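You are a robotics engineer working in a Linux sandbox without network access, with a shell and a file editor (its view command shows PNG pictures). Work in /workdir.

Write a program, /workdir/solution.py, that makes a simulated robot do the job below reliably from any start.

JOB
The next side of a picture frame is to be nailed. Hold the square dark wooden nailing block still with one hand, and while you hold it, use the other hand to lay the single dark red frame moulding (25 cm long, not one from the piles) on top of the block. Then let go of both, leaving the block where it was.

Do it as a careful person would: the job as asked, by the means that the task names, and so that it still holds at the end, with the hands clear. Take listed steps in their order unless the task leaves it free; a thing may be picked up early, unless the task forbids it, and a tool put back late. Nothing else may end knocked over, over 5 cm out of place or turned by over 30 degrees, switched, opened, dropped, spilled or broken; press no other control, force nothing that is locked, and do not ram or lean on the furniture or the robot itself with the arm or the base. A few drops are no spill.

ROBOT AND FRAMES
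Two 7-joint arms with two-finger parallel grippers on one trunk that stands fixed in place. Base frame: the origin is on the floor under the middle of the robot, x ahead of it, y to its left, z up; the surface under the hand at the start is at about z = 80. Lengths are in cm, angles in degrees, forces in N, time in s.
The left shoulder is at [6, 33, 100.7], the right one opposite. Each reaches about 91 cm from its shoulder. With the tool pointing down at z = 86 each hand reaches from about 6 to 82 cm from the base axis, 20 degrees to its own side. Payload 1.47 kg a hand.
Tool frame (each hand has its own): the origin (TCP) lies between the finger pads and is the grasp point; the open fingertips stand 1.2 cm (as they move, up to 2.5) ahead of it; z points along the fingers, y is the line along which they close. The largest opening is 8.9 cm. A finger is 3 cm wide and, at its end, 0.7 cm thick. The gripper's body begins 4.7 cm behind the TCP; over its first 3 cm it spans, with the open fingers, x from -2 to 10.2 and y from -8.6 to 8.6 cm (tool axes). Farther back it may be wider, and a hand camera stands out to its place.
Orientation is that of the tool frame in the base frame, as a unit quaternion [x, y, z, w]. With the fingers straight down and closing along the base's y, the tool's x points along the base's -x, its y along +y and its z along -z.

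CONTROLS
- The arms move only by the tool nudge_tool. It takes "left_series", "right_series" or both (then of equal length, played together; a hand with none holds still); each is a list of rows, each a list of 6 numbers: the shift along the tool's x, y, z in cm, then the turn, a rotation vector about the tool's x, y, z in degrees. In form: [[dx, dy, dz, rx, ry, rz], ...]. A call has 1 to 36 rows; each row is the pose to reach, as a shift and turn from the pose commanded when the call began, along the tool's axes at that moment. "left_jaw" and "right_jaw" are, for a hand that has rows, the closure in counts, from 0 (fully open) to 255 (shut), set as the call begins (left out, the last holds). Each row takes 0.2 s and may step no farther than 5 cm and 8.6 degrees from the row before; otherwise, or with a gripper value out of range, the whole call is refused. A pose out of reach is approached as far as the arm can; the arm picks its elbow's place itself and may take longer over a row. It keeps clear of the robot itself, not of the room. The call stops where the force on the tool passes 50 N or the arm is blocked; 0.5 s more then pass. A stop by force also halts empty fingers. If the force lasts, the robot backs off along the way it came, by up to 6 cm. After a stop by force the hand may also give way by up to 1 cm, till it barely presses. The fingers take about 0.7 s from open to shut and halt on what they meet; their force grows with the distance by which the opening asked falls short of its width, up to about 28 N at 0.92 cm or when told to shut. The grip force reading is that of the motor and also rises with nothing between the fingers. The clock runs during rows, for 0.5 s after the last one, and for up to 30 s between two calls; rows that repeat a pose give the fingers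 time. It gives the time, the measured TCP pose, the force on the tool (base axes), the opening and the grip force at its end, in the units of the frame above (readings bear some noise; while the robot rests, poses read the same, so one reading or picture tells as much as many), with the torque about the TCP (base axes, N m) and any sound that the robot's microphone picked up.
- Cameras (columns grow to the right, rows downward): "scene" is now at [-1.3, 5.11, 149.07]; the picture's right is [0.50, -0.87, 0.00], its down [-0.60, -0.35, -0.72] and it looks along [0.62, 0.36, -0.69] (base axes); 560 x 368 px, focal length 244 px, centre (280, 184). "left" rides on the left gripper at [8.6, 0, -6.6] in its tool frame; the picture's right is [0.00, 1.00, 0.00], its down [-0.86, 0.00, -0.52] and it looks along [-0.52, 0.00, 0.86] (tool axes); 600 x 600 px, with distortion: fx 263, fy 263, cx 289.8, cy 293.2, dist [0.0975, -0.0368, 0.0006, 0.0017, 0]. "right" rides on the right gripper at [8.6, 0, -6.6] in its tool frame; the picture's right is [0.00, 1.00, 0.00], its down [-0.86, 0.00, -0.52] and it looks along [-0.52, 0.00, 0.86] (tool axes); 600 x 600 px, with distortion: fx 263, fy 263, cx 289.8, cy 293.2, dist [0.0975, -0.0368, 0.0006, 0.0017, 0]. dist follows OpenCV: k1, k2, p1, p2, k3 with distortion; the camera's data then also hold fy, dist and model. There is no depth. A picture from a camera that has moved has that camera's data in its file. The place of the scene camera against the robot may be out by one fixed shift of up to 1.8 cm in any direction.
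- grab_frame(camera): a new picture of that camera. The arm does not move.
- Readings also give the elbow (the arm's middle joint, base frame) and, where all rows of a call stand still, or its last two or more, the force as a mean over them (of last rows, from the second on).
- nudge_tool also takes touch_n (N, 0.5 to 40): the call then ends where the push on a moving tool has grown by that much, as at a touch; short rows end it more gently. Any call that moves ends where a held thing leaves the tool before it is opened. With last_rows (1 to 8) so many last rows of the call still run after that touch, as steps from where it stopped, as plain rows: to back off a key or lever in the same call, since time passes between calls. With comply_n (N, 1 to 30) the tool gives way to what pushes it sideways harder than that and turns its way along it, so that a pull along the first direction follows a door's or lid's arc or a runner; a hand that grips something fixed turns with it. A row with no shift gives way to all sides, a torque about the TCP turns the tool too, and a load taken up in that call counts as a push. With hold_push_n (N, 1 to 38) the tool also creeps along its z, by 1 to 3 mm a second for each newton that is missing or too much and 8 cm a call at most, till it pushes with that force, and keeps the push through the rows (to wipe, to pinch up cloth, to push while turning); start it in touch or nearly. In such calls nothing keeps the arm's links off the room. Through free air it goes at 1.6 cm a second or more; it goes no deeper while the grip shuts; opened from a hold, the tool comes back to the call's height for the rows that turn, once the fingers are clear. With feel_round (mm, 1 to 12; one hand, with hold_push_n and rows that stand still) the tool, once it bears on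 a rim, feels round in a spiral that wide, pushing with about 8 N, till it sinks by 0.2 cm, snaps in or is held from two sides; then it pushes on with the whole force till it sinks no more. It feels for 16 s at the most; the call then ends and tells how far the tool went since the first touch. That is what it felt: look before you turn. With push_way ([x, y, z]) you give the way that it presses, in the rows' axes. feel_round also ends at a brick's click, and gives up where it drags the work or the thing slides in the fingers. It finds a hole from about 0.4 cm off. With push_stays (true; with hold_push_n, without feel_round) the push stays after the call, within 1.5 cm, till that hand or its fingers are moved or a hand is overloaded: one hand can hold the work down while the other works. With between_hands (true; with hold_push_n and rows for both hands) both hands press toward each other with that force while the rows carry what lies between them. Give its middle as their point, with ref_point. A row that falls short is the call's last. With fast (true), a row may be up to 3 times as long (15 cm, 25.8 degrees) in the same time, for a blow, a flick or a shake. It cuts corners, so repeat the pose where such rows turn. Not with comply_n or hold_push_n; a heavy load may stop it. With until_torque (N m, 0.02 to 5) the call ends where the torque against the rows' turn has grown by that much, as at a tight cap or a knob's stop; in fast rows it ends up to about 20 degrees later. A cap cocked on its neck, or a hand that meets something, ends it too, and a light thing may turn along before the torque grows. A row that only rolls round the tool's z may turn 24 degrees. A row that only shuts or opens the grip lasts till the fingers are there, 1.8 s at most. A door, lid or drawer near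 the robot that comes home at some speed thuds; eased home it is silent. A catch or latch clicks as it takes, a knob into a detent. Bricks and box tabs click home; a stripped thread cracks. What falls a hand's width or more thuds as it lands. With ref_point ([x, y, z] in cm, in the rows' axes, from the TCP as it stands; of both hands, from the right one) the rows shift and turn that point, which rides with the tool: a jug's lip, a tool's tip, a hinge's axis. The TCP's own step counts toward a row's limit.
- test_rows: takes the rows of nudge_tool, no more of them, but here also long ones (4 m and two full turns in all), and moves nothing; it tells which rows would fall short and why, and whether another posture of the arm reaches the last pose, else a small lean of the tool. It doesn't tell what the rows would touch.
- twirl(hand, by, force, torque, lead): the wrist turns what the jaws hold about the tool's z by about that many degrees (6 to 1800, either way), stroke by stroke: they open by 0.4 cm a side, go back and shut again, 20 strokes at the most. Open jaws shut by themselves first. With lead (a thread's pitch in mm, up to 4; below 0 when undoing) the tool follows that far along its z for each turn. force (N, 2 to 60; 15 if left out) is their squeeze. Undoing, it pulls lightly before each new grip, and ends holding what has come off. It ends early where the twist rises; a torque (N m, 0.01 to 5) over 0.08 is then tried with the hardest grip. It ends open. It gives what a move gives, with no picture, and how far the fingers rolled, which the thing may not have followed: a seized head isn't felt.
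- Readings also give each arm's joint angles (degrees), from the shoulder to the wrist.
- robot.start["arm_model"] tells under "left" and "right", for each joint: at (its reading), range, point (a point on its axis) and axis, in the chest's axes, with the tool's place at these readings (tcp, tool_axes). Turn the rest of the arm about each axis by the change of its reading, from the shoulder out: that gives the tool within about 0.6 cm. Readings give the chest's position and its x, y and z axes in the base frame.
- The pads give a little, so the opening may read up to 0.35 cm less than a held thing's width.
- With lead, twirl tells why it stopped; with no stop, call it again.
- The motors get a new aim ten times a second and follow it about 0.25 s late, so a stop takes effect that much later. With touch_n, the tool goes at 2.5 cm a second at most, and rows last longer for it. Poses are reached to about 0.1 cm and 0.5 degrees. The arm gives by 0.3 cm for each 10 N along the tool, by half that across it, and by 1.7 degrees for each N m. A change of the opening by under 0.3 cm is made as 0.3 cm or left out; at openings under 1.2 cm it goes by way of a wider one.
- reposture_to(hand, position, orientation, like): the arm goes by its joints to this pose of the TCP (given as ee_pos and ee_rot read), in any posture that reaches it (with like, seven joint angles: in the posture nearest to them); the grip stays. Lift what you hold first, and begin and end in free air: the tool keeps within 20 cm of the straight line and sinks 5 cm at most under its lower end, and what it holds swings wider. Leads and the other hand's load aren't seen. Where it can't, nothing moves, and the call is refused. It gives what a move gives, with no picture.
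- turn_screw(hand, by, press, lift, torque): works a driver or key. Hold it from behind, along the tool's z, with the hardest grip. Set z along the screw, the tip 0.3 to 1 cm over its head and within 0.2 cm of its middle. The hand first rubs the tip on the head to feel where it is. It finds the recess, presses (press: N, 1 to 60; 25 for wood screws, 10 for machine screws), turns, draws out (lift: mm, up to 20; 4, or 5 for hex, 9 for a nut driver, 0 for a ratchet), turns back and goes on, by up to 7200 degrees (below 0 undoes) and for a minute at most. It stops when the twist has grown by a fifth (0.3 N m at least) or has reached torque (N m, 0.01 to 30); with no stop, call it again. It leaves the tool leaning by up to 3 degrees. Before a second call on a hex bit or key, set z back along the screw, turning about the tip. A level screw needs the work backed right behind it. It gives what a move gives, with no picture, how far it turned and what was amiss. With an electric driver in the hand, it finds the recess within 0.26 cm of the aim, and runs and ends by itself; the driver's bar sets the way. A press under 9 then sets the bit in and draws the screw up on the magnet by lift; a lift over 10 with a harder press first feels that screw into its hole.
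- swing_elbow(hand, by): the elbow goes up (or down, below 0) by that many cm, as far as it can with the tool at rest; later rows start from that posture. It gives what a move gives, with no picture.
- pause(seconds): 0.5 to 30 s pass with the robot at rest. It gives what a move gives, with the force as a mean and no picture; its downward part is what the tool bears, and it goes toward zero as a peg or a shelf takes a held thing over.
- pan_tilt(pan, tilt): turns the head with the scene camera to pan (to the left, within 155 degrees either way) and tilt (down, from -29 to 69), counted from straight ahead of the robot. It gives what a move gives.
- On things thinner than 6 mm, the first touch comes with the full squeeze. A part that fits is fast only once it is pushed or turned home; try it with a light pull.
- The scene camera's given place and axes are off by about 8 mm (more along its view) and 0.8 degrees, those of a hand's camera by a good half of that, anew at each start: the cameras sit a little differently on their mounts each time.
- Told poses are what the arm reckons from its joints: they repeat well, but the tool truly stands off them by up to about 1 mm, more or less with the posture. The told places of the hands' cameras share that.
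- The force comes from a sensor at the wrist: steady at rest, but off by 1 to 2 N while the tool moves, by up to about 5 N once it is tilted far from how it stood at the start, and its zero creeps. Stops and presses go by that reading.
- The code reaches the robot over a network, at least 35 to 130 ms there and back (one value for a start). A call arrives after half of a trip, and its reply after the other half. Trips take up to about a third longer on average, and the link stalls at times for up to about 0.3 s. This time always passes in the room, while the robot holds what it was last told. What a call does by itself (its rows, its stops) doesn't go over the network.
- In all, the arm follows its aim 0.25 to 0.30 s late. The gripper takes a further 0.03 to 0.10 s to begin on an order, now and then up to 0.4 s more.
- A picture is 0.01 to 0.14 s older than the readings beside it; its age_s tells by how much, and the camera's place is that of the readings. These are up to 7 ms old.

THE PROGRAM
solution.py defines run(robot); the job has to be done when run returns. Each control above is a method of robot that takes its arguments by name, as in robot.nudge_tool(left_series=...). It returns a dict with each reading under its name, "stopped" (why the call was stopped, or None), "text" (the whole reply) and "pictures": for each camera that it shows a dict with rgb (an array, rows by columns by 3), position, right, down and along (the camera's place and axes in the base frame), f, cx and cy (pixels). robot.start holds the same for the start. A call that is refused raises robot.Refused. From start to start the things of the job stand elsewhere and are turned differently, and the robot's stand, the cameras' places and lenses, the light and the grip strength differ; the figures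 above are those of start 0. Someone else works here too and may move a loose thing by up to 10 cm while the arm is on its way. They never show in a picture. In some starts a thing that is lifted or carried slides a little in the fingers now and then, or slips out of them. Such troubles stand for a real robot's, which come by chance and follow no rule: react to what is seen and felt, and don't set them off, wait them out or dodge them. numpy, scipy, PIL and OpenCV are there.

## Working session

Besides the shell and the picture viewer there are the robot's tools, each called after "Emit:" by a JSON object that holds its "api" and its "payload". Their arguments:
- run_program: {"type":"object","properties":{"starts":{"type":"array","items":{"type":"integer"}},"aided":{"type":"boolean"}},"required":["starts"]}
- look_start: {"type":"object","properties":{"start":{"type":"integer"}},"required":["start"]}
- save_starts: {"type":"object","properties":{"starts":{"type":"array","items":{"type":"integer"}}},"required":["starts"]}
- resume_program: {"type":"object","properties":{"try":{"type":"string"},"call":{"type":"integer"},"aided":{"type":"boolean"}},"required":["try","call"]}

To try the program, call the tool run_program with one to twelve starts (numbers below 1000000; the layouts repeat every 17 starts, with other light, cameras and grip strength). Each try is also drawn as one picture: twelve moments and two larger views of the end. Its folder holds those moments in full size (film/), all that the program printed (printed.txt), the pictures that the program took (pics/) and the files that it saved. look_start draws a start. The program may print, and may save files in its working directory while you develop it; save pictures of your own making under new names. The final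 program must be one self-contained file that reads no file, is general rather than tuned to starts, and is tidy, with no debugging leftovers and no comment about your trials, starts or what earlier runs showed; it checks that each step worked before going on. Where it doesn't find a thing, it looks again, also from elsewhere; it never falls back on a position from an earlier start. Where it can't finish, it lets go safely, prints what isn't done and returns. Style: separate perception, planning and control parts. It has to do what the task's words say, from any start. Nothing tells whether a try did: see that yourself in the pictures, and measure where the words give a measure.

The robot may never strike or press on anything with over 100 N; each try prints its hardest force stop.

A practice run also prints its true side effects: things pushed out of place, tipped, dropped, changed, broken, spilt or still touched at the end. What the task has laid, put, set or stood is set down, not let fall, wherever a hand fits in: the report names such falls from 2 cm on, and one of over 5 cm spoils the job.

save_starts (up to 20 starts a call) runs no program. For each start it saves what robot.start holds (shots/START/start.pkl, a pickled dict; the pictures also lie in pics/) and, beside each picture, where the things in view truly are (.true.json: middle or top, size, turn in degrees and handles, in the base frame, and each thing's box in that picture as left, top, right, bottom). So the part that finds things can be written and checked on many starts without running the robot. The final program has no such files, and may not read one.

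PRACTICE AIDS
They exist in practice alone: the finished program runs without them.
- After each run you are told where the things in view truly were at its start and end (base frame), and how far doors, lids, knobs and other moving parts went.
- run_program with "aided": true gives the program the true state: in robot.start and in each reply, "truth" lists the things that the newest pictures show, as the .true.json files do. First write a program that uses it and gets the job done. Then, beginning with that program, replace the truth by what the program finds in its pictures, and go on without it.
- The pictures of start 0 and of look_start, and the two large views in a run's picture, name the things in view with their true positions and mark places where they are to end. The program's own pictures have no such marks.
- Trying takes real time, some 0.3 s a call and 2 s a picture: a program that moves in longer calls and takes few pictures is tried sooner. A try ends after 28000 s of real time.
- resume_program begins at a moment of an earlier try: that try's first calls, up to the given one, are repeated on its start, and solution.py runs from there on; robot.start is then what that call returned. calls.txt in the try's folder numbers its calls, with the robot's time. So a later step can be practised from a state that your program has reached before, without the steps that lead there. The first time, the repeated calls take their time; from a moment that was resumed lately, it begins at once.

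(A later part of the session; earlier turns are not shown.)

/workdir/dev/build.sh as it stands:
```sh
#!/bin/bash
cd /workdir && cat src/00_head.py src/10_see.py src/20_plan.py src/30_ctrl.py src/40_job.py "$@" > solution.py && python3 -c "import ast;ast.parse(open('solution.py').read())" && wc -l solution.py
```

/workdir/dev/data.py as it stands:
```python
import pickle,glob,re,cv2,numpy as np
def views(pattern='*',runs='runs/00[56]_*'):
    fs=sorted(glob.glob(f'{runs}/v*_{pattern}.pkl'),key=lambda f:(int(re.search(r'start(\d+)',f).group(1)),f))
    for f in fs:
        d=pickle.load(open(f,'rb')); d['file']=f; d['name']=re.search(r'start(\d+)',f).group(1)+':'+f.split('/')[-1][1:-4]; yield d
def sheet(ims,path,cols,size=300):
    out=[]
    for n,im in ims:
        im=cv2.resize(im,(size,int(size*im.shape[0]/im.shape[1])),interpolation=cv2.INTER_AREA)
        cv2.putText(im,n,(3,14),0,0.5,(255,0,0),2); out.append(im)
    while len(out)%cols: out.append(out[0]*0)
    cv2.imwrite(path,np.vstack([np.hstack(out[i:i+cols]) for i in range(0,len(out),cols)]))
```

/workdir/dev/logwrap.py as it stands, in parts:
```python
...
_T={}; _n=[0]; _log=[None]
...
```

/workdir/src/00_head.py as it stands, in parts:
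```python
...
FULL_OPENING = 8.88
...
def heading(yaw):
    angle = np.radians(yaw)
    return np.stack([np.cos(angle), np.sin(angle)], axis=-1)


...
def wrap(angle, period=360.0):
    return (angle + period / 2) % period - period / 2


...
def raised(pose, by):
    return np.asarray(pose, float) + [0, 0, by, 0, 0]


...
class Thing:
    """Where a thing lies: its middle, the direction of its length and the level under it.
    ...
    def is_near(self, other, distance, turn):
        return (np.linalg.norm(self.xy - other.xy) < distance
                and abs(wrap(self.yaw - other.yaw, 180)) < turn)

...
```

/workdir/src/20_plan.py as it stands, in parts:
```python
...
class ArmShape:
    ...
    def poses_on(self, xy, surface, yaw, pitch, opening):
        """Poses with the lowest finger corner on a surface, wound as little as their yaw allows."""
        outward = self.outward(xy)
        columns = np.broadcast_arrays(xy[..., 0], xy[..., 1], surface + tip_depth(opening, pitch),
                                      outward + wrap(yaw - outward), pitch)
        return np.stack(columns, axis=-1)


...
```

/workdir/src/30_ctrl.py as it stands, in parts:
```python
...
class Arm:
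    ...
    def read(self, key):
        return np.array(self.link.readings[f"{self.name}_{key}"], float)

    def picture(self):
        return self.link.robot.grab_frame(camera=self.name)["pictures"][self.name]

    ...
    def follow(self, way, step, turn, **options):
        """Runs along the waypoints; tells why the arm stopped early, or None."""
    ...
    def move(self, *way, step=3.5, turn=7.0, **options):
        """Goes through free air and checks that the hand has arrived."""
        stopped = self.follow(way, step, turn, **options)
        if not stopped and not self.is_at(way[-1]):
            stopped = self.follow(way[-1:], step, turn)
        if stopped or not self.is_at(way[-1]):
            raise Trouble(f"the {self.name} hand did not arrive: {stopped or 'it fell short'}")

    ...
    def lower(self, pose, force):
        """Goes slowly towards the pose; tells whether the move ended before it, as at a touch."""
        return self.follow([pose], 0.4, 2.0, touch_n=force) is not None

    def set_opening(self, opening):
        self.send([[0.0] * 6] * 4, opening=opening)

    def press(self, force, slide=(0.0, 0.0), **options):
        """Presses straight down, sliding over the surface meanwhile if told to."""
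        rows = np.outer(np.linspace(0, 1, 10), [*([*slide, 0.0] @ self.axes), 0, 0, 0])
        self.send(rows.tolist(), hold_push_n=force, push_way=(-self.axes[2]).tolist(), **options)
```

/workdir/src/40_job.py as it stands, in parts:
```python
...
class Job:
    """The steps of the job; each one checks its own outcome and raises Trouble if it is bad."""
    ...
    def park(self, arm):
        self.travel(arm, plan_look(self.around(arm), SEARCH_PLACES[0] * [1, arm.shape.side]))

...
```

View /workdir/runs/007_start115/film.png

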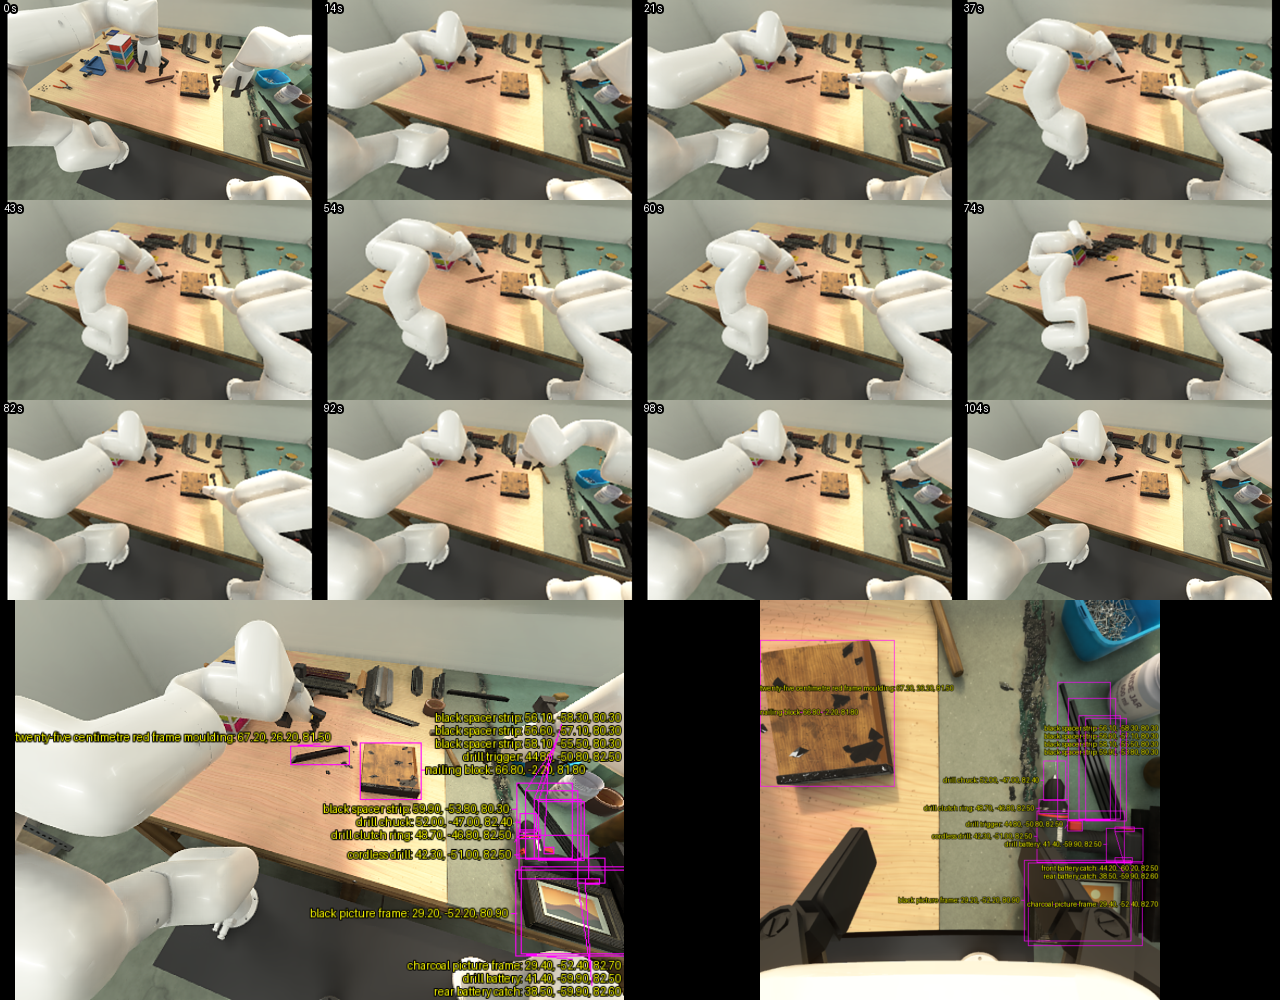

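```bash
cd /workdir && grep -E "PIC|find_strip|left the tool|TEXT" runs/007_start118/log.txt | cut -c1-170 | sed -n 8,60p; python3 - <<'E'
import sys; sys.path.insert(0,'dev')
from data import *
ims=[]
for s,ns in ((115,(10,14,15,18)),(118,(10,13,14,15))):
    for d in views('*',f'runs/007_start{s}'):
        if int(d['name'].split(':')[1][:2]) in ns: ims.append((d['name'],d['pic']['rgb'][60:360,140:440,::-1].copy()))
sheet(ims,'dev/v.png',4,400)
E
```

```text
PIC 6 holdblock left t 29.0 [ 41.5   6.  108.9   0.   30. ]
PIC 7 searchstrip left t 32.2 [ 4.89e+01  3.43e+01  1.09e+02 -1.00e-01  3.01e+01]
  find_strip (63.0, 34.2, 80.0) at -2 degrees s=0.90 slope=0 0.26s
  find_strip (62.9, 34.1, 80.0) at -2 degrees s=0.89 slope=0 0.39s
PIC 8 hover left t 36.5 [63.  34.1 93.  -1.9 49.8]
  find_strip (62.9, 34.0, 80.0) at -2 degrees s=0.87 slope=0 0.27s
PIC 9 straddle left t 41.1 [63.  34.1 83.1 -1.8 50.1]
  find_strip (63.0, 33.9, 80.0) at -1 degrees s=0.84 slope=0 0.29s
   send left 23 None {} -> stopped in row 3 (left hand): the held thing left the tool; the commanded pose is now the measured one [ 61.83  28.83  88.46 -18.48  49.89] w 0
PIC 10 searchstrip left t 51.3 [ 4.78e+01  2.88e+01  1.09e+02 -1.00e-01  2.99e+01]
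  find_strip (62.6, 31.8, 80.0) at -3 degrees s=0.89 slope=0 0.27s
  find_strip (62.6, 31.8, 80.0) at -4 degrees s=0.89 slope=0 0.45s
PIC 11 hover left t 54.6 [62.6 31.7 93.  -3.4 50.1]
  find_strip (62.7, 31.6, 80.0) at -2 degrees s=0.87 slope=0 0.28s
PIC 12 straddle left t 58.7 [62.5 31.7 83.  -3.2 50.1]
  find_strip (63.1, 31.6, 80.0) at -2 degrees s=0.85 slope=0 0.27s
   send left 23 None {} -> stopped in row 7 (left hand): the held thing left the tool; the commanded pose is now the measured one [ 60.41  21.14  88.51 -38.61  49.86] w 0
PIC 13 searchstrip left t 68.6 [ 46.3  21.2 109.   -0.3  30.3]
  find_strip None 0.28s
  find_strip (80.3, 52.6, 80.0) at 179 degrees s=0.80 slope=0 0.43s
   TEXT ['left hand out of reach, approached as far as the arm can: row 13 (row 13: joint 1 at its end (1 is at the shoulder); short by 2.2 cm and 0.0 degrees)']
   TEXT ['left hand out of reach, approached as far as the arm can: row 1 (row 1: joint 1 at its end (1 is at the shoulder); short by 2.9 cm and 0.0 degrees)']
PIC 14 survey right t 80.7 [ 47.9 -26.  109.    0.3  30. ]
PIC 15 survey left t 80.7 [ 47.9  26.2 109.   -0.5  29.9]
PIC 16 survey right t 80.7 [ 47.9 -26.  109.    0.3  30. ]
  find_strip (57.7, -60.5, 80.0) at 22 degrees s=0.78 slope=0 0.44s
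PIC 17 survey left t 80.7 [ 47.9  26.2 109.   -0.5  29.9]
  find_strip (82.8, 55.1, 80.0) at 180 degrees s=0.83 slope=0 0.44s
PIC 18 survey right t 85.4 [ 38.5  -8.1 108.9  -0.6  30.3]
PIC 19 holdblock left t 97.3 [ 4.82e+01  1.28e+01  1.09e+02 -1.00e-01  3.00e+01]
   TEXT ['left hand out of reach, approached as far as the arm can: row 12 (row 12: joint 1 at its end (1 is at the shoulder); short by 1.6 cm and 0.0 degrees)']
   TEXT ['left hand out of reach, approached as far as the arm can: row 1 (row 1: joint 1 at its end (1 is at the shoulder); short by 2.5 cm and 0.0 degrees)']
PIC 20 survey right t 108.3 [ 48.1 -26.  109.    0.2  29.8]
PIC 21 survey left t 108.3 [ 48.   26.  108.9   0.   30.1]
PIC 22 survey right t 108.3 [ 48.1 -26.  109.    0.2  29.8]
  find_strip (57.6, -60.5, 80.0) at 22 degrees s=0.78 slope=0 0.42s
PIC 23 survey left t 108.3 [ 48.   26.  108.9   0.   30.1]
  find_strip (82.9, 55.2, 80.0) at 179 degrees s=0.82 slope=0 0.42s
PIC 24 survey right t 112.8 [ 3.84e+01 -8.00e+00  1.09e+02 -1.00e-01  3.01e+01]
PIC 25 holdblock left t 124.6 [ 48.3  12.9 108.9   0.2  30.1]
   TEXT ['left hand out of reach, approached as far as the arm can: row 12 (row 12: joint 1 at its end (1 is at the shoulder); short by 1.9 cm and 0.0 degrees)']
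   TEXT ['left hand out of reach, approached as far as the arm can: row 1 (row 1: joint 1 at its end (1 is at the shoulder); short by 2.6 cm and 0.0 degrees)']
```

View /workdir/dev/v.png

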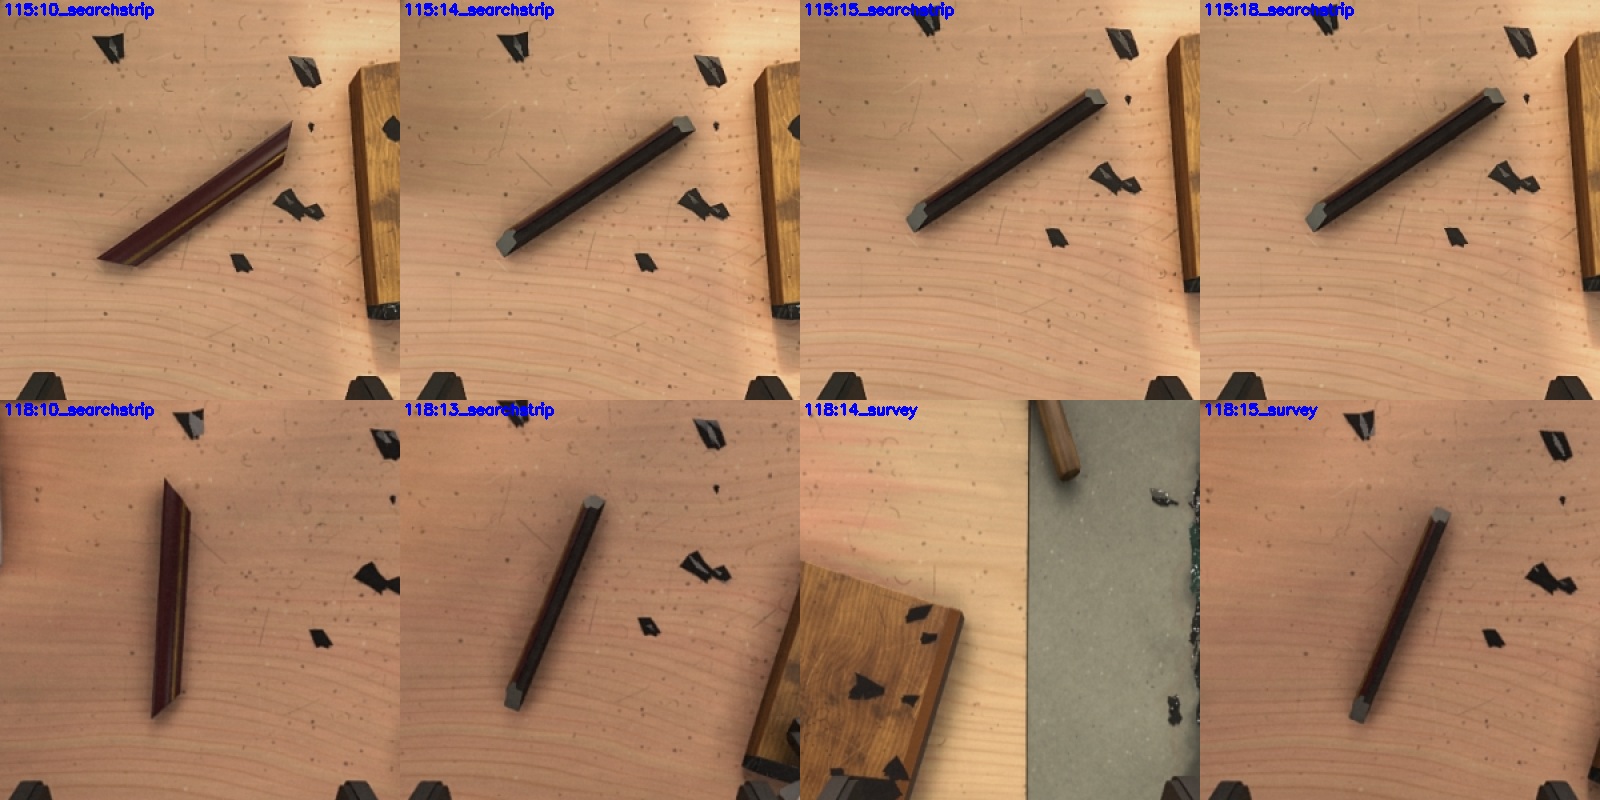

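```bash
cd /workdir && grep -n "" runs/007_start115/calls.txt | sed -n 30,42p | cut -c1-160; python3 - <<'E'
import sys; sys.path.insert(0,'dev')
from data import *
for d in views('*','runs/007_start118'):
    if d['cam']=='left': print(d['name'],d['read']['left_ee_pos'],d['read']['left_joint angles'],d['read']['left_elbow'])
s=pickle.load(open('shots/0/start.pkl','rb')); print(s['arm_model']['left']['range'],s['arm_model']['right']['range'],s['arm_model']['left']['axis'],s['arm_model']['left']['point'],s['arm_model']['left']['at'])
E
```

```text
30:30 53.8 s nudge_tool
31:31 54.0 s grab_frame
32:32 55.4 s nudge_tool
33:33 57.9 s nudge_tool
34:34 58.0 s grab_frame
35:35 60.2 s nudge_tool
36:36 61.8 s nudge_tool
37:37 63.7 s nudge_tool
38:38 66.8 s nudge_tool
39:39 66.8 s grab_frame
40:40 68.7 s nudge_tool
41:41 68.8 s grab_frame
42:42 73.7 s nudge_tool
118:02_survey [47.98, 26.03, 109.0] [-3.3, -33.3, 12.4, 137.8, 3.4, 45.1, 7.0] [-5.71, 31.2, 128.02]
118:04_survey [47.98, 26.03, 109.0] [-3.3, -33.3, 12.4, 137.8, 3.4, 45.1, 7.0] [-5.71, 31.2, 128.02]
118:06_holdblock [41.53, 5.95, 108.93] [-1.8, -31.4, 39.0, 129.2, 1.9, 51.4, 36.3] [-5.71, 29.31, 127.78]
118:07_searchstrip [48.94, 34.31, 108.99] [-3.0, -31.9, 0.6, 137.6, 2.5, 44.3, -3.8] [-5.0, 32.41, 128.39]
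118:08_hover [62.97, 34.1, 93.04] [-61.3, 26.2, 75.7, 133.9, 58.3, -28.5, -68.4] [17.21, 42.88, 126.39]
118:09_straddle [62.96, 34.14, 83.11] [-53.2, 49.1, 65.1, 135.4, 37.2, -46.3, -63.8] [23.99, 49.0, 118.19]
118:10_searchstrip [47.84, 28.83, 108.99] [-159.9, 34.2, 169.4, 138.2, -15.0, 46.7, 17.2] [-5.1, 38.1, 127.8]
118:11_hover [62.64, 31.72, 93.03] [-144.5, -11.7, 135.5, 139.2, -39.1, -23.1, 35.6] [15.89, 30.42, 128.59]
118:12_straddle [62.52, 31.72, 83.04] [-145.1, -34.3, 136.6, 138.4, -29.2, -42.3, 36.9] [24.21, 24.7, 122.81]
118:13_searchstrip [46.3, 21.18, 108.99] [-82.3, -45.1, 58.7, 108.6, -127.9, -70.4, 150.5] [7.91, 13.79, 123.31]
118:15_survey [47.87, 26.19, 109.04] [-98.2, -51.7, 57.3, 110.0, -116.5, -79.5, 135.1] [13.4, 12.58, 121.08]
118:17_survey [47.87, 26.19, 109.04] [-98.2, -51.7, 57.3, 110.0, -116.5, -79.5, 135.1] [13.4, 12.58, 121.08]
118:19_holdblock [48.2, 12.83, 109.01] [-93.1, -61.1, 60.5, 97.1, -112.8, -84.1, 156.8] [11.88, 8.91, 117.1]
118:21_survey [48.02, 26.02, 108.91] [-97.5, -51.7, 57.5, 109.9, -117.0, -78.5, 136.2] [13.19, 12.48, 121.1]
118:23_survey [48.02, 26.02, 108.91] [-97.5, -51.7, 57.5, 109.9, -117.0, -78.5, 136.2] [13.19, 12.48, 121.1]
118:25_holdblock [48.3, 12.91, 108.93] [-92.8, -60.8, 60.8, 97.1, -113.4, -83.5, 157.2] [11.79, 8.9, 117.22]
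[[-175.0, 175.0], [-116.0, 118.0], [-175.0, 175.0], [-3.0, 181.0], [-175.0, 175.0], [-95.0, 178.0], [-175.0, 175.0]] [[-175.0, 175.0], [-116.0, 118.0], [-175.0, 175.0], [-3.0, 181.0], [-175.0, 175.0], [-95.0, 178.0], [-175.0, 175.0]] [[0.0, 0.0, -1.0], [0.9934, 0.1146, 0.0], [0.0971, -0.842, -0.5306], [0.6055, 0.4731, -0.6399], [-0.7401, 0.6303, -0.2344], [0.6483, 0.7614, 0.0002], [-0.0006, 0.0002, 1.0]] [[6.0, 33.0, 0.0], [6.0, 33.0, 0.0], [3.15, 57.67, 15.55], [7.3, 56.31, 18.46], [34.92, 39.49, 32.17], [34.92, 39.49, 32.17], [40.71, 34.57, 22.47]] [83.42, -57.95, -49.02, 118.57, -41.18, 103.52, -139.57]
```

```bash
cd /workdir && python3 - <<'E'
import sys; sys.path.insert(0,'dev')
from data import *
import glob
for r in sorted(glob.glob('runs/00[567]_*')):
    out=[]
    for d in views('*',r):
        t=d['name'].split('_')[1]
        if t in('lookM','around','down','end','straddle','finish'): out.append(t[:4]+str([int(x) for x in d['read']['left_joint angles']]).replace(' ',''))
        if t in('held','holdblock'): out.append('R'+str([int(x) for x in d['read']['right_joint angles']]).replace(' ',''))
    print(r[5:],*out[:6])
E
```

```text
005_start0 R[10,15,24,156,8,-41,-9] look[26,-57,-24,146,-28,59,14] arou[93,-64,-99,117,-39,59,-74] look[24,-57,-23,147,-26,58,13] arou[3,16,1,121,-39,52,124] down[-4,24,33,122,-25,9,5]
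005_start15 R[20,48,-6,88,-35,-10,35] look[28,-27,-24,131,-17,44,12] arou[16,29,-7,112,-77,40,124] down[-3,79,51,47,-48,20,-7] end[-116,46,143,131,-38,73,39]
006_start1 R[-27,26,51,124,-145,14,126] look[14,-56,-7,150,-12,56,13] arou[113,-10,-108,151,29,-5,-45] down[52,37,-31,96,59,34,-68] end[44,-38,-25,132,-25,65,28]
006_start10 R[-9,31,34,109,-139,9,122] look[29,-18,-18,125,-15,43,18] arou[27,31,-21,111,-20,15,53] look[28,-17,-18,125,-14,43,18] arou[27,31,-21,110,-21,16,55] down[0,32,23,106,-6,15,-16]
006_start11 R[-7,33,31,106,-137,8,121] look[27,-9,-14,118,-12,42,20] arou[12,34,-4,103,33,14,-41] down[16,49,5,69,24,41,-60] end[6,-33,2,133,-1,60,9]
006_start12 R[-93,-56,113,111,125,30,-83] look[5,-32,-17,136,-4,45,-10] arou[-5,22,1,116,-49,33,97] down[-4,42,30,91,-40,24,24] end[-24,-38,24,133,17,62,-7]
006_start2 R[36,32,-22,124,-22,-27,26] look[3,-19,19,126,-7,44,26] arou[10,26,3,116,-41,10,49] down[5,58,32,64,-24,35,-10] end[-22,-38,23,133,16,62,-6]
006_start3 R[-37,31,62,127,-140,19,116] look[10,-29,-1,135,-7,44,12] arou[-1,22,13,119,-79,32,112] down[-26,64,66,95,-49,28,-21] end[-113,47,142,131,-40,74,40]
006_start4 R[0,40,22,94,-124,4,109] look[23,-29,-23,133,-15,44,7] arou[118,-39,-124,122,12,10,-71] arou[103,-33,-109,140,23,3,-80] down[174,-65,-137,63,-19,29,-33] end[137,45,-144,132,31,68,-18]
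006_start5 R[110,-25,-103,148,9,-9,-48] look[3,0,14,107,-12,44,24] arou[5,42,7,91,-18,17,17] down[35,31,5,102,-33,20,45] end[22,-35,-10,134,-11,61,17]
006_start6 R[48,31,-33,128,-28,-31,35] look[18,-7,-3,116,-11,42,21] arou[21,38,-9,94,-30,29,69] down[0,61,42,61,-18,45,-43] end[-39,-44,34,132,28,67,-16]
006_start7 R[60,38,-50,126,-39,-36,53] look[-4,-13,5,122,1,41,0] arou[-8,32,9,107,20,13,-39] look[2,-12,11,120,-6,41,18] arou[-1,33,12,106,13,12,-32] down[9,57,24,61,3,44,-53]
006_start8 R[44,35,-38,123,-34,-31,44] look[-4,-18,20,125,-2,43,17] arou[-3,32,11,101,34,36,-87] arou[-10,32,10,101,35,40,-94] down[26,55,1,61,17,36,-33] end[20,-35,-8,134,-10,60,16]
006_start9 R[41,44,-38,103,-53,-27,66] look[12,-6,-5,114,-6,41,10] arou[24,48,-11,80,-54,51,111] down[-9,74,56,65,-50,18,-12] end[-115,47,142,132,-39,72,39]
007_start115 R[65,36,-54,134,-36,-39,50] stra[0,25,3,112,46,31,-91] stra[1,25,1,113,47,31,-91]
007_start116 R[-22,33,56,122,-137,18,113] stra[18,18,-34,125,65,36,-104] stra[41,21,-49,129,91,39,-117] fini[2,-35,26,135,1,49,27]
007_start118 R[6,12,37,135,-115,29,131] stra[-53,49,65,135,37,-46,-63] stra[-145,-34,136,138,-29,-42,36] R[6,11,38,135,-114,29,131] R[5,12,39,135,-115,30,131]
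```

```bash
cd /workdir && cat > dev/edge.py <<'E'

def mld():
    t=_T['twenty-five centimetre red frame moulding']; return Thing(np.array(t['centre'][:2]),t['yaw'],t['foot_top_z'][0])
def blk():
    t=_T['nailing block']; return Thing(np.array(t['centre'][:2]),t['yaw']-90,80.)
def show(tag): print(tag,_T['twenty-five centimetre red frame moulding'])
def run(robot):
    robot.start.setdefault('arm_model',{'left':{'point':[[6,33,0]]},'right':{'point':[[6,-33,0]]}})
    job=Job(robot); L=job.arms[0]
    L.picture(); show('a')
    for way in (1,1,1,1):
        m=mld(); g=L.shape.poses_on(m.xy,80.25,-56.+wrap(m.yaw+56,180),30,3.0)
        L.move(raised(g,10),opening=FULL_OPENING); L.picture()
        side=heading(g[3]+90)
        for s in (-8,8):
            p=raised(g,12); p[:2]+=s*side; L.move(p); L.picture()
        L.move(raised(g,10)); top=_T['twenty-five centimetre red frame moulding']['foot_top_z'][1]
        if top>82.5:
            p=L.shape.poses_on(m.xy,82.1,g[3],30,FULL_OPENING); L.move(p); L.picture()
            q=p.copy(); q[:2]+=way*6.5*side; L.move(q,step=0.5); L.move(raised(q,8))
        else:
            p=L.shape.poses_on(m.xy-heading(g[3])*0,top,g[3],0,0); L.move(raised(p,3),opening=0); L.set_opening(0); L.lower(raised(p,-1),3); print('touch',L.pose-p)
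            L.press(5,way*4*side); print('pressed',L.pose-p); L.move(raised(L.pose,8))
        L.move(raised(g,20),opening=FULL_OPENING); L.picture(); show('after')
E
dev/build.sh dev/logwrap.py dev/edge.py; grep -n grab runs/007_start118/calls.txt | sed -n 9,11p
```

```text
1112 solution.py
22:22 41.2 s grab_frame
28:28 51.4 s grab_frame
30:30 54.7 s grab_frame
```

Emit:
{"api": "resume_program", "payload": {"try": "007_start115", "call": 38, "aided": true}}

```text
start 115: the program crashed; ended at 124 s after 46 calls; force stops 0; side effects: block is still touched; picture: runs/008_start115/film.png
truly, at the start (base frame, cm): nailing block middle [66.8, -2.2, 81.8], turned 97.0 degrees; twenty-five centimetre red frame moulding middle [64.6, 24.7, 80.9], turned 124.0 degrees; nailing block top [67.6, -2.1, 83.0], turned 96.0 degrees; drill speed switch middle [42.3, -43.7, 82.6], slid to 0.0 (shut 0.0, open 1.0); drill clutch ring middle [48.7, -46.8, 82.5], turned to -0.0 degrees (shut 0.0, open 288.0); drill chuck middle [52.0, -47.0, 82.4], turned to -0.0 degrees (shut 0.0, open 360.0); cordless drill middle [42.3, -51.0, 82.5], turned -3.0 degrees; drill trigger middle [44.8, -50.8, 82.5], slid to -0.0 (shut 0.0, open 0.8); charcoal picture frame middle [29.4, -52.4, 82.7], turned -92.0 degrees
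truly, at the end (base frame, cm): nailing block middle [66.8, -2.2, 81.8], turned 97.0 degrees; twenty-five centimetre red frame moulding middle [75.0, 30.5, 81.5], turned 116.0 degrees; nailing block top [67.6, -2.1, 83.0], turned 96.0 degrees; yellow mitre guide middle [92.1, 41.6, 81.1], turned -85.0 degrees; silver moulding offcut middle [85.8, 50.7, 80.9], turned 92.0 degrees; green mini drawer middle [74.8, 60.6, 88.0], slid to -0.0 (shut 0.0, open 8.8); mini drawer tower middle [74.8, 61.2, 91.9], turned -90.0 degrees; pink mini drawer middle [74.8, 60.6, 82.2], slid to -0.0 (shut 0.0, open 8.8); twenty centimetre dark brown frame moulding middle [98.5, 57.4, 86.3], turned 160.0 degrees; twenty-five centimetre dark brown frame moulding middle [95.7, 60.0, 84.5], turned -86.0 degrees; twenty-five centimetre dark brown frame moulding middle [91.3, 64.5, 84.5], turned 95.0 degrees; thirty-six centimetre dark brown frame moulding middle [93.0, 64.7, 82.7], turned 92.0 degrees; hammer middle [86.9, -24.4, 81.0], turned -161.0 degrees; twenty centimetre dark brown frame moulding middle [100.3, 62.6, 86.3], turned 155.0 degrees; twenty-five centimetre dark brown frame moulding middle [100.0, 63.0, 84.5], turned 91.0 degrees; thirty-six centimetre charcoal frame moulding middle [99.7, 62.7, 82.7], turned 92.0 degrees
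truly, parts that move: drill speed switch slides from 0 (shut) to 10 (open) mm: 0 at the start, 0 to 0 on the way, 0 at the end; drill clutch ring turns from 0 (shut) to 288 (open) degrees: -0 at the start, -0 to -0 on the way, -0 at the end; drill chuck turns from 0 (shut) to 360 (open) degrees: -0 at the start, -0 to -0 on the way, -0 at the end; drill trigger slides from 0 (shut) to 8 (open) mm: -0 at the start, -0 to -0 on the way, -0 at the end; rear battery catch turns from 0 (shut) to 10 (open) degrees: -0 at the start, -0 to -0 on the way, -0 at the end; red mini drawer slides from 0 (shut) to 88 (open) mm: 0 at the start, 0 to 0 on the way, 0 at the end; blue mini drawer slides from 0 (shut) to 88 (open) mm: -0 at the start, -0 to -0 on the way, -0 at the end; green mini drawer slides from 0 (shut) to 88 (open) mm: -0 at the start, -0 to -0 on the way, -0 at the end
a {'name': 'twenty-five centimetre red frame moulding', 'centre': [67.2, 26.2, 81.5], 'size': [25.1, 3.0, 1.8], 'yaw': 124.0, 'tilt': 90, 'foot_top_z': [80.0, 83.0]}
after {'name': 'twenty-five centimetre red frame moulding', 'centre': [69.7, 27.7, 81.5], 'size': [25.1, 3.0, 1.8], 'yaw': 119.0, 'tilt': 90, 'foot_top_z': [80.0, 83.0]}
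after {'name': 'twenty-five centimetre red frame moulding', 'centre': [72.3, 29.2, 81.5], 'size': [25.1, 3.0, 1.8], 'yaw': 117.0, 'tilt': 90, 'foot_top_z': [80.0, 83.0]}
after {'name': 'twenty-five centimetre red frame moulding', 'centre': [75.0, 30.5, 81.5], 'size': [25.1, 3.0, 1.8], 'yaw': 116.0, 'tilt': 90, 'foot_top_z': [80.0, 83.0]}
Traceback (most recent call last):
  File "solution.py", line 1104, in run
    p=raised(g,12); p[:2]+=s*side; L.move(p); L.picture()
                                   ~~~~~~^^^
  File "solution.py", line 784, in move
    raise Trouble(f"the {self.name} hand did not arrive: {stopped or 'it fell short'}")
<run_path>.Trouble: the left hand did not arrive: it fell short
```

```bash
cd /workdir && grep -E "TEXT" runs/008_start115/log.txt | cut -c1-200; python3 - <<'E'
import sys; sys.path.insert(0,'dev')
from data import *
ims=[(d['name'],d['pic']['rgb'][40:440,100:500,::-1].copy()) for d in list(views('*','runs/008_start115'))[1:5]]
d=next(views('hover','runs/007_start115')); ims.append(('flat',d['pic']['rgb'][40:440,100:500,::-1].copy()))
d=list(views('*','runs/008_start115'))[1]; ims.append(('zoom',(255*(d['pic']['rgb'][110:210,240:340,::-1]/255.)**0.6).astype(np.uint8)))
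sheet(ims,'dev/v.png',3,520)
E
```

```text
   TEXT ['left hand out of reach, approached as far as the arm can: row 5 (row 5: the arm is stretched; short by 1.3 cm and 0.0 degrees)']
   TEXT ['left hand out of reach, approached as far as the arm can: row 1 (row 1: the arm is stretched; short by 1.3 cm and 0.0 degrees)']
```

View /workdir/dev/v.png

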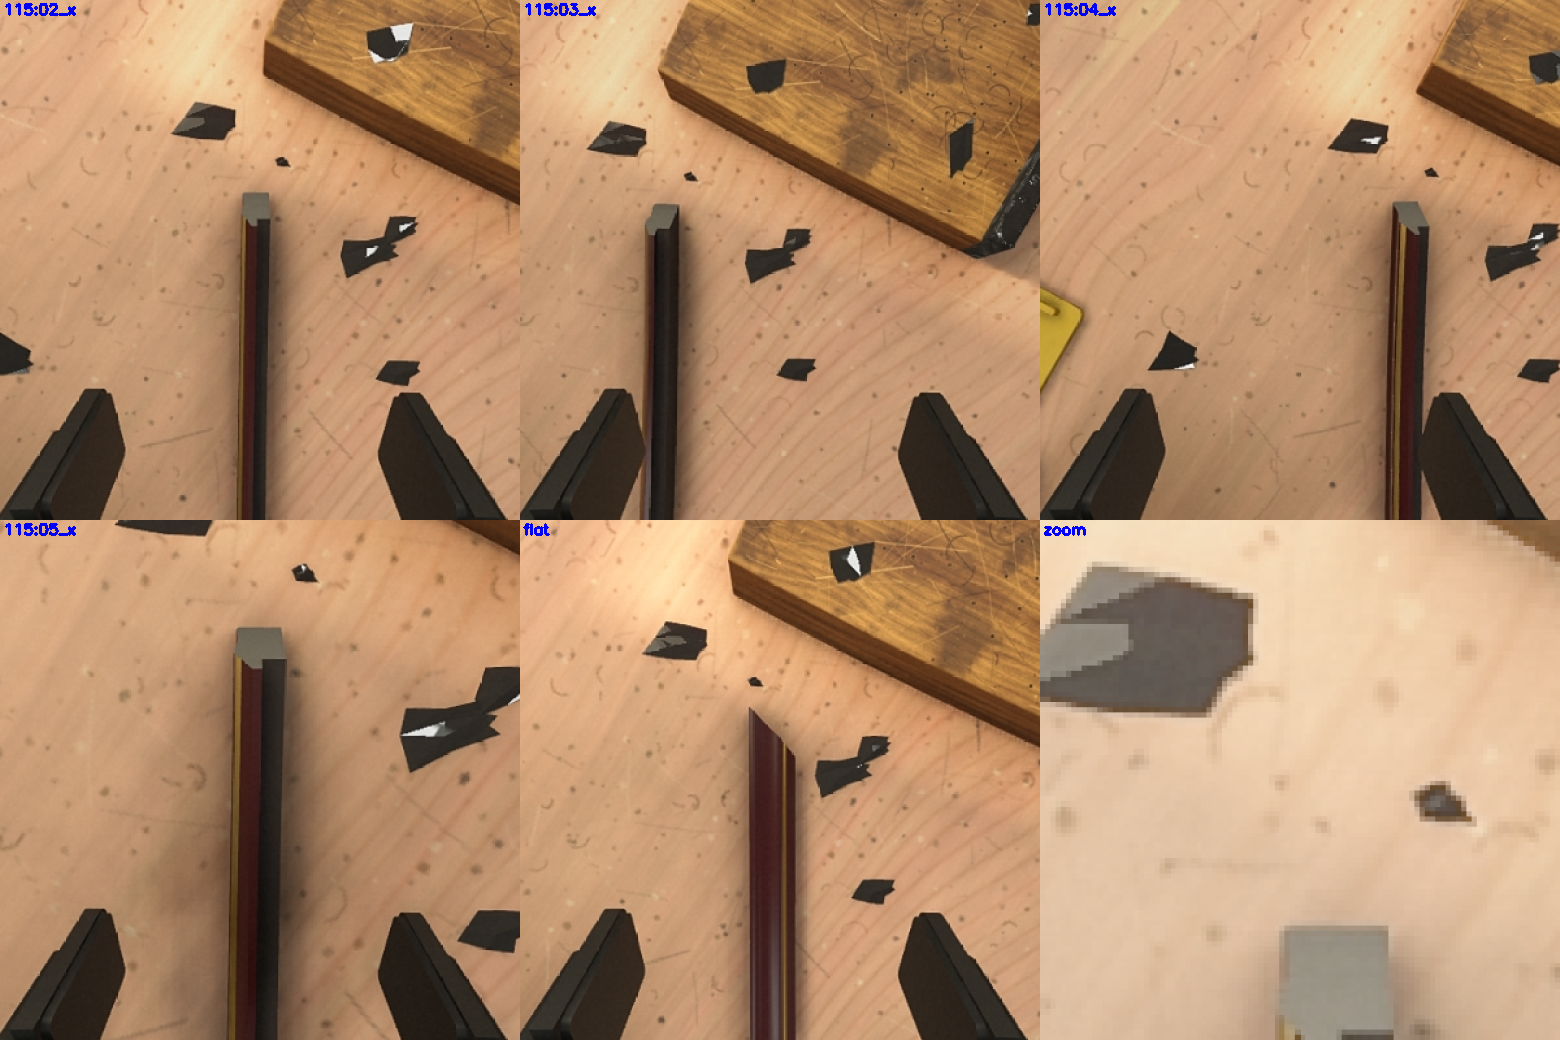

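```bash
cd /workdir && cat > dev/slip.py <<'E'

GENTLE=False
MN='twenty-five centimetre red frame moulding'
def mld():
    t=_T[MN]; return Thing(np.array(t['centre'][:2]),t['yaw'],t['foot_top_z'][0])
def run(robot):
    job=Job(robot); L=job.arms[0]; job.park(job.arms[1]); job.park(L); L.picture()
    out=[]
    for k in range(14):
      try:
        for j in range(3):
            m=mld(); g=L.shape.poses_on(m.xy,80.25,wrap(m.yaw,180),30,3.0)
            L.move(raised(g,10),opening=FULL_OPENING); L.move(raised(g,3.5),opening=6.5); L.lower(g,4); L.picture()
            if mld().is_near(m,1,5): break
            L.move(raised(g,10))
        w=3.0 if abs(_T[MN]['tilt']-90)>30 else 1.8
        L.set_opening(w-0.5 if GENTLE else 0); w0=L.opening; f=L.read('grasp_force')
        goal=np.array([62,34 if k%2 else 22,g[2]+5.5,-20 if k%2 else 20,30])
        st=L.follow([raised(g,5.5)],1.5,4) or L.follow([goal],2,6)
        if st: 
            w1=L.opening; L.set_opening(5); L.move(raised(L.pose,8)); L.picture(); out.append(f"SLIP{_T[MN]['tilt']}({w0},{f},{w1})")
        else:
            L.move(raised(goal,-3)); L.lower(raised(goal,-6.4),5); L.set_opening(5); L.move(raised(L.pose,8)); L.picture(); out.append(f"ok{_T[MN]['tilt']}")
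      except Trouble as e: out.append(str(e)); break
    print(*out)
E
dev/build.sh dev/logwrap.py dev/slip.py
```

```text
1113 solution.py
```

Emit:
{"api": "run_program", "payload": {"starts": [118,0], "aided": true}}

```text
start 118: the program ran to its end; ended at 226 s after 164 calls; force stops 0; side effects: twenty-five centimetre red frame moulding was let fall 5 cm into its place; picture: runs/009_start118/film.png
truly, at the start (base frame, cm): nailing block middle [52.5, -8.3, 81.8], turned 73.0 degrees; twenty-five centimetre red frame moulding middle [62.9, 34.1, 80.9], turned 177.0 degrees; nailing block top [53.3, -8.6, 83.0], turned 72.0 degrees; drill speed switch middle [42.3, -48.7, 82.6], slid to 0.0 (shut 0.0, open 1.0); drill clutch ring middle [48.7, -51.8, 82.5], turned to -0.0 degrees (shut 0.0, open 288.0); drill chuck middle [52.0, -52.0, 82.4], turned to -0.0 degrees (shut 0.0, open 360.0)
truly, at the end (base frame, cm): nailing block middle [52.5, -8.3, 81.8], turned 73.0 degrees; twenty-five centimetre red frame moulding middle [62.4, 30.1, 81.5], turned -178.0 degrees; nailing block top [53.3, -8.6, 83.0], turned 72.0 degrees; brass frame hanger middle [72.3, 53.8, 87.1], turned -20.0 degrees; green mini drawer middle [74.8, 55.6, 88.0], slid to -0.0 (shut 0.0, open 8.8); mini drawer tower middle [74.8, 56.2, 91.9], turned -90.0 degrees; nail middle [73.6, 53.6, 81.3], turned -94.0 degrees; pink mini drawer middle [74.8, 55.6, 82.2], slid to -0.0 (shut 0.0, open 8.8); silver moulding offcut middle [85.8, 45.7, 80.9], turned 92.0 degrees; yellow mitre guide middle [92.1, 36.6, 81.1], turned -85.0 degrees; drill speed switch middle [42.3, -48.7, 82.6], slid to 0.0 (shut 0.0, open 1.0); drill clutch ring middle [48.7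, -51.8, 82.5], turned to -0.0 degrees (shut 0.0, open 288.0); drill chuck middle [52.0, -52.0, 82.4], turned to -0.0 degrees (shut 0.0, open 360.0); cordless drill middle [42.3, -56.0, 82.5], turned -3.0 degrees; drill trigger middle [44.8, -55.8, 82.5], slid to -0.0 (shut 0.0, open 0.8); twenty-five centimetre dark brown frame moulding middle [91.2, 59.5, 84.5], turned 95.0 degrees
truly, parts that move: drill speed switch slides from 0 (shut) to 10 (open) mm: 0 at the start, 0 to 0 on the way, 0 at the end; drill clutch ring turns from 0 (shut) to 288 (open) degrees: -0 at the start, -0 to -0 on the way, -0 at the end; drill chuck turns from 0 (shut) to 360 (open) degrees: -0 at the start, -0 to -0 on the way, -0 at the end; drill trigger slides from 0 (shut) to 8 (open) mm: -0 at the start, -0 to -0 on the way, -0 at the end; red mini drawer slides from 0 (shut) to 88 (open) mm: 0 at the start, 0 to 0 on the way, -0 at the end; blue mini drawer slides from 0 (shut) to 88 (open) mm: -0 at the start, -0 to -0 on the way, -0 at the end; green mini drawer slides from 0 (shut) to 88 (open) mm: -0 at the start, -0 to -0 on the way, -0 at the end; pink mini drawer slides from 0 (shut) to 88 (open) mm: -0 at the start, -0 to -0 on the way, -0 at the end
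ok0 ok0 SLIP0(3.0,27.5,0.0) ok0 SLIP90(3.0,28.1,0.0) ok90 ok90 SLIP90(1.8,27.8,0.0) ok90 ok90 ok90 SLIP90(1.8,27.8,0.0) ok90 SLIP90(1.8,27.7,0.0)

start 0: the program ran to its end; ended at 225 s after 159 calls; force stops 0; side effects: none; picture: runs/009_start0/film.png
truly, at the start (base frame, cm): nailing block middle [55.5, 0.4, 81.8], turned 89.0 degrees; twenty-five centimetre red frame moulding middle [54.0, 37.9, 80.9], turned -87.0 degrees; nailing block top [56.3, 0.4, 83.0], turned 88.0 degrees; drill speed switch middle [42.3, -43.7, 82.6], slid to 0.0 (shut 0.0, open 1.0); drill clutch ring middle [48.7, -46.8, 82.5], turned to -0.0 degrees (shut 0.0, open 288.0); drill chuck middle [52.0, -47.0, 82.4], turned to -0.0 degrees (shut 0.0, open 360.0); cordless drill middle [42.3, -51.0, 82.5], turned -3.0 degrees; red mini drawer middle [74.8, 60.6, 99.6], slid to 0.0 (shut 0.0, open 8.8)
truly, at the end (base frame, cm): nailing block middle [55.5, 0.4, 81.8], turned 89.0 degrees; twenty-five centimetre red frame moulding middle [61.5, 23.2, 81.5], turned 22.0 degrees; nailing block top [56.3, 0.4, 83.0], turned 88.0 degrees; drill speed switch middle [42.3, -43.7, 82.6], slid to 0.0 (shut 0.0, open 1.0); drill clutch ring middle [48.7, -46.8, 82.5], turned to -0.0 degrees (shut 0.0, open 288.0); drill chuck middle [52.0, -47.0, 82.4], turned to -0.0 degrees (shut 0.0, open 360.0); cordless drill middle [42.3, -51.0, 82.5], turned -3.0 degrees; drill trigger middle [44.8, -50.8, 82.5], slid to -0.0 (shut 0.0, open 0.8); yellow mitre guide middle [92.1, 41.6, 81.1], turned -85.0 degrees; silver moulding offcut middle [85.8, 50.7, 80.9], turned 92.0 degrees; green mini drawer middle [74.8, 60.6, 88.0], slid to -0.0 (shut 0.0, open 8.8); black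 spacer strip middle [59.9, -53.8, 80.3], turned -161.0 degrees; charcoal picture frame middle [29.4, -52.4, 82.7], turned -92.0 degrees; mini drawer tower middle [74.8, 61.2, 91.9], turned -90.0 degrees; black spacer strip middle [58.1, -55.5, 80.3], turned -161.0 degrees; black picture frame middle [29.2, -52.2, 80.9], turned -90.0 degrees
truly, parts that move: drill speed switch slides from 0 (shut) to 10 (open) mm: 0 at the start, 0 to 0 on the way, 0 at the end; drill clutch ring turns from 0 (shut) to 288 (open) degrees: -0 at the start, -0 to -0 on the way, -0 at the end; drill chuck turns from 0 (shut) to 360 (open) degrees: -0 at the start, -0 to -0 on the way, -0 at the end; red mini drawer slides from 0 (shut) to 88 (open) mm: 0 at the start, 0 to 0 on the way, 0 at the end; blue mini drawer slides from 0 (shut) to 88 (open) mm: -0 at the start, -0 to -0 on the way, -0 at the end; green mini drawer slides from 0 (shut) to 88 (open) mm: -0 at the start, -0 to -0 on the way, -0 at the end; pink mini drawer slides from 0 (shut) to 88 (open) mm: -0 at the start, -0 to -0 on the way, -0 at the end; front clamp screw turns from 0 (shut) to 1440 (open) degrees: 0 at the start, 0 to 0 on the way, 0 at the end
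ok0 ok0 SLIP0(3.01,28.0,0.0) ok0 SLIP0(3.01,28.1,0.0) SLIP90(3.01,27.9,0.0) ok90 ok90 ok90 ok90 SLIP90(1.79,27.9,0.0) SLIP90(1.79,28.0,0.0) ok90 SLIP90(1.79,28.2,0.0)
```

```bash
cd /workdir && sed -i 's/GENTLE=False/GENTLE=True/; s/range(14)/range(24)/' dev/slip.py && dev/build.sh dev/logwrap.py dev/slip.py
```

```text
1113 solution.py
```

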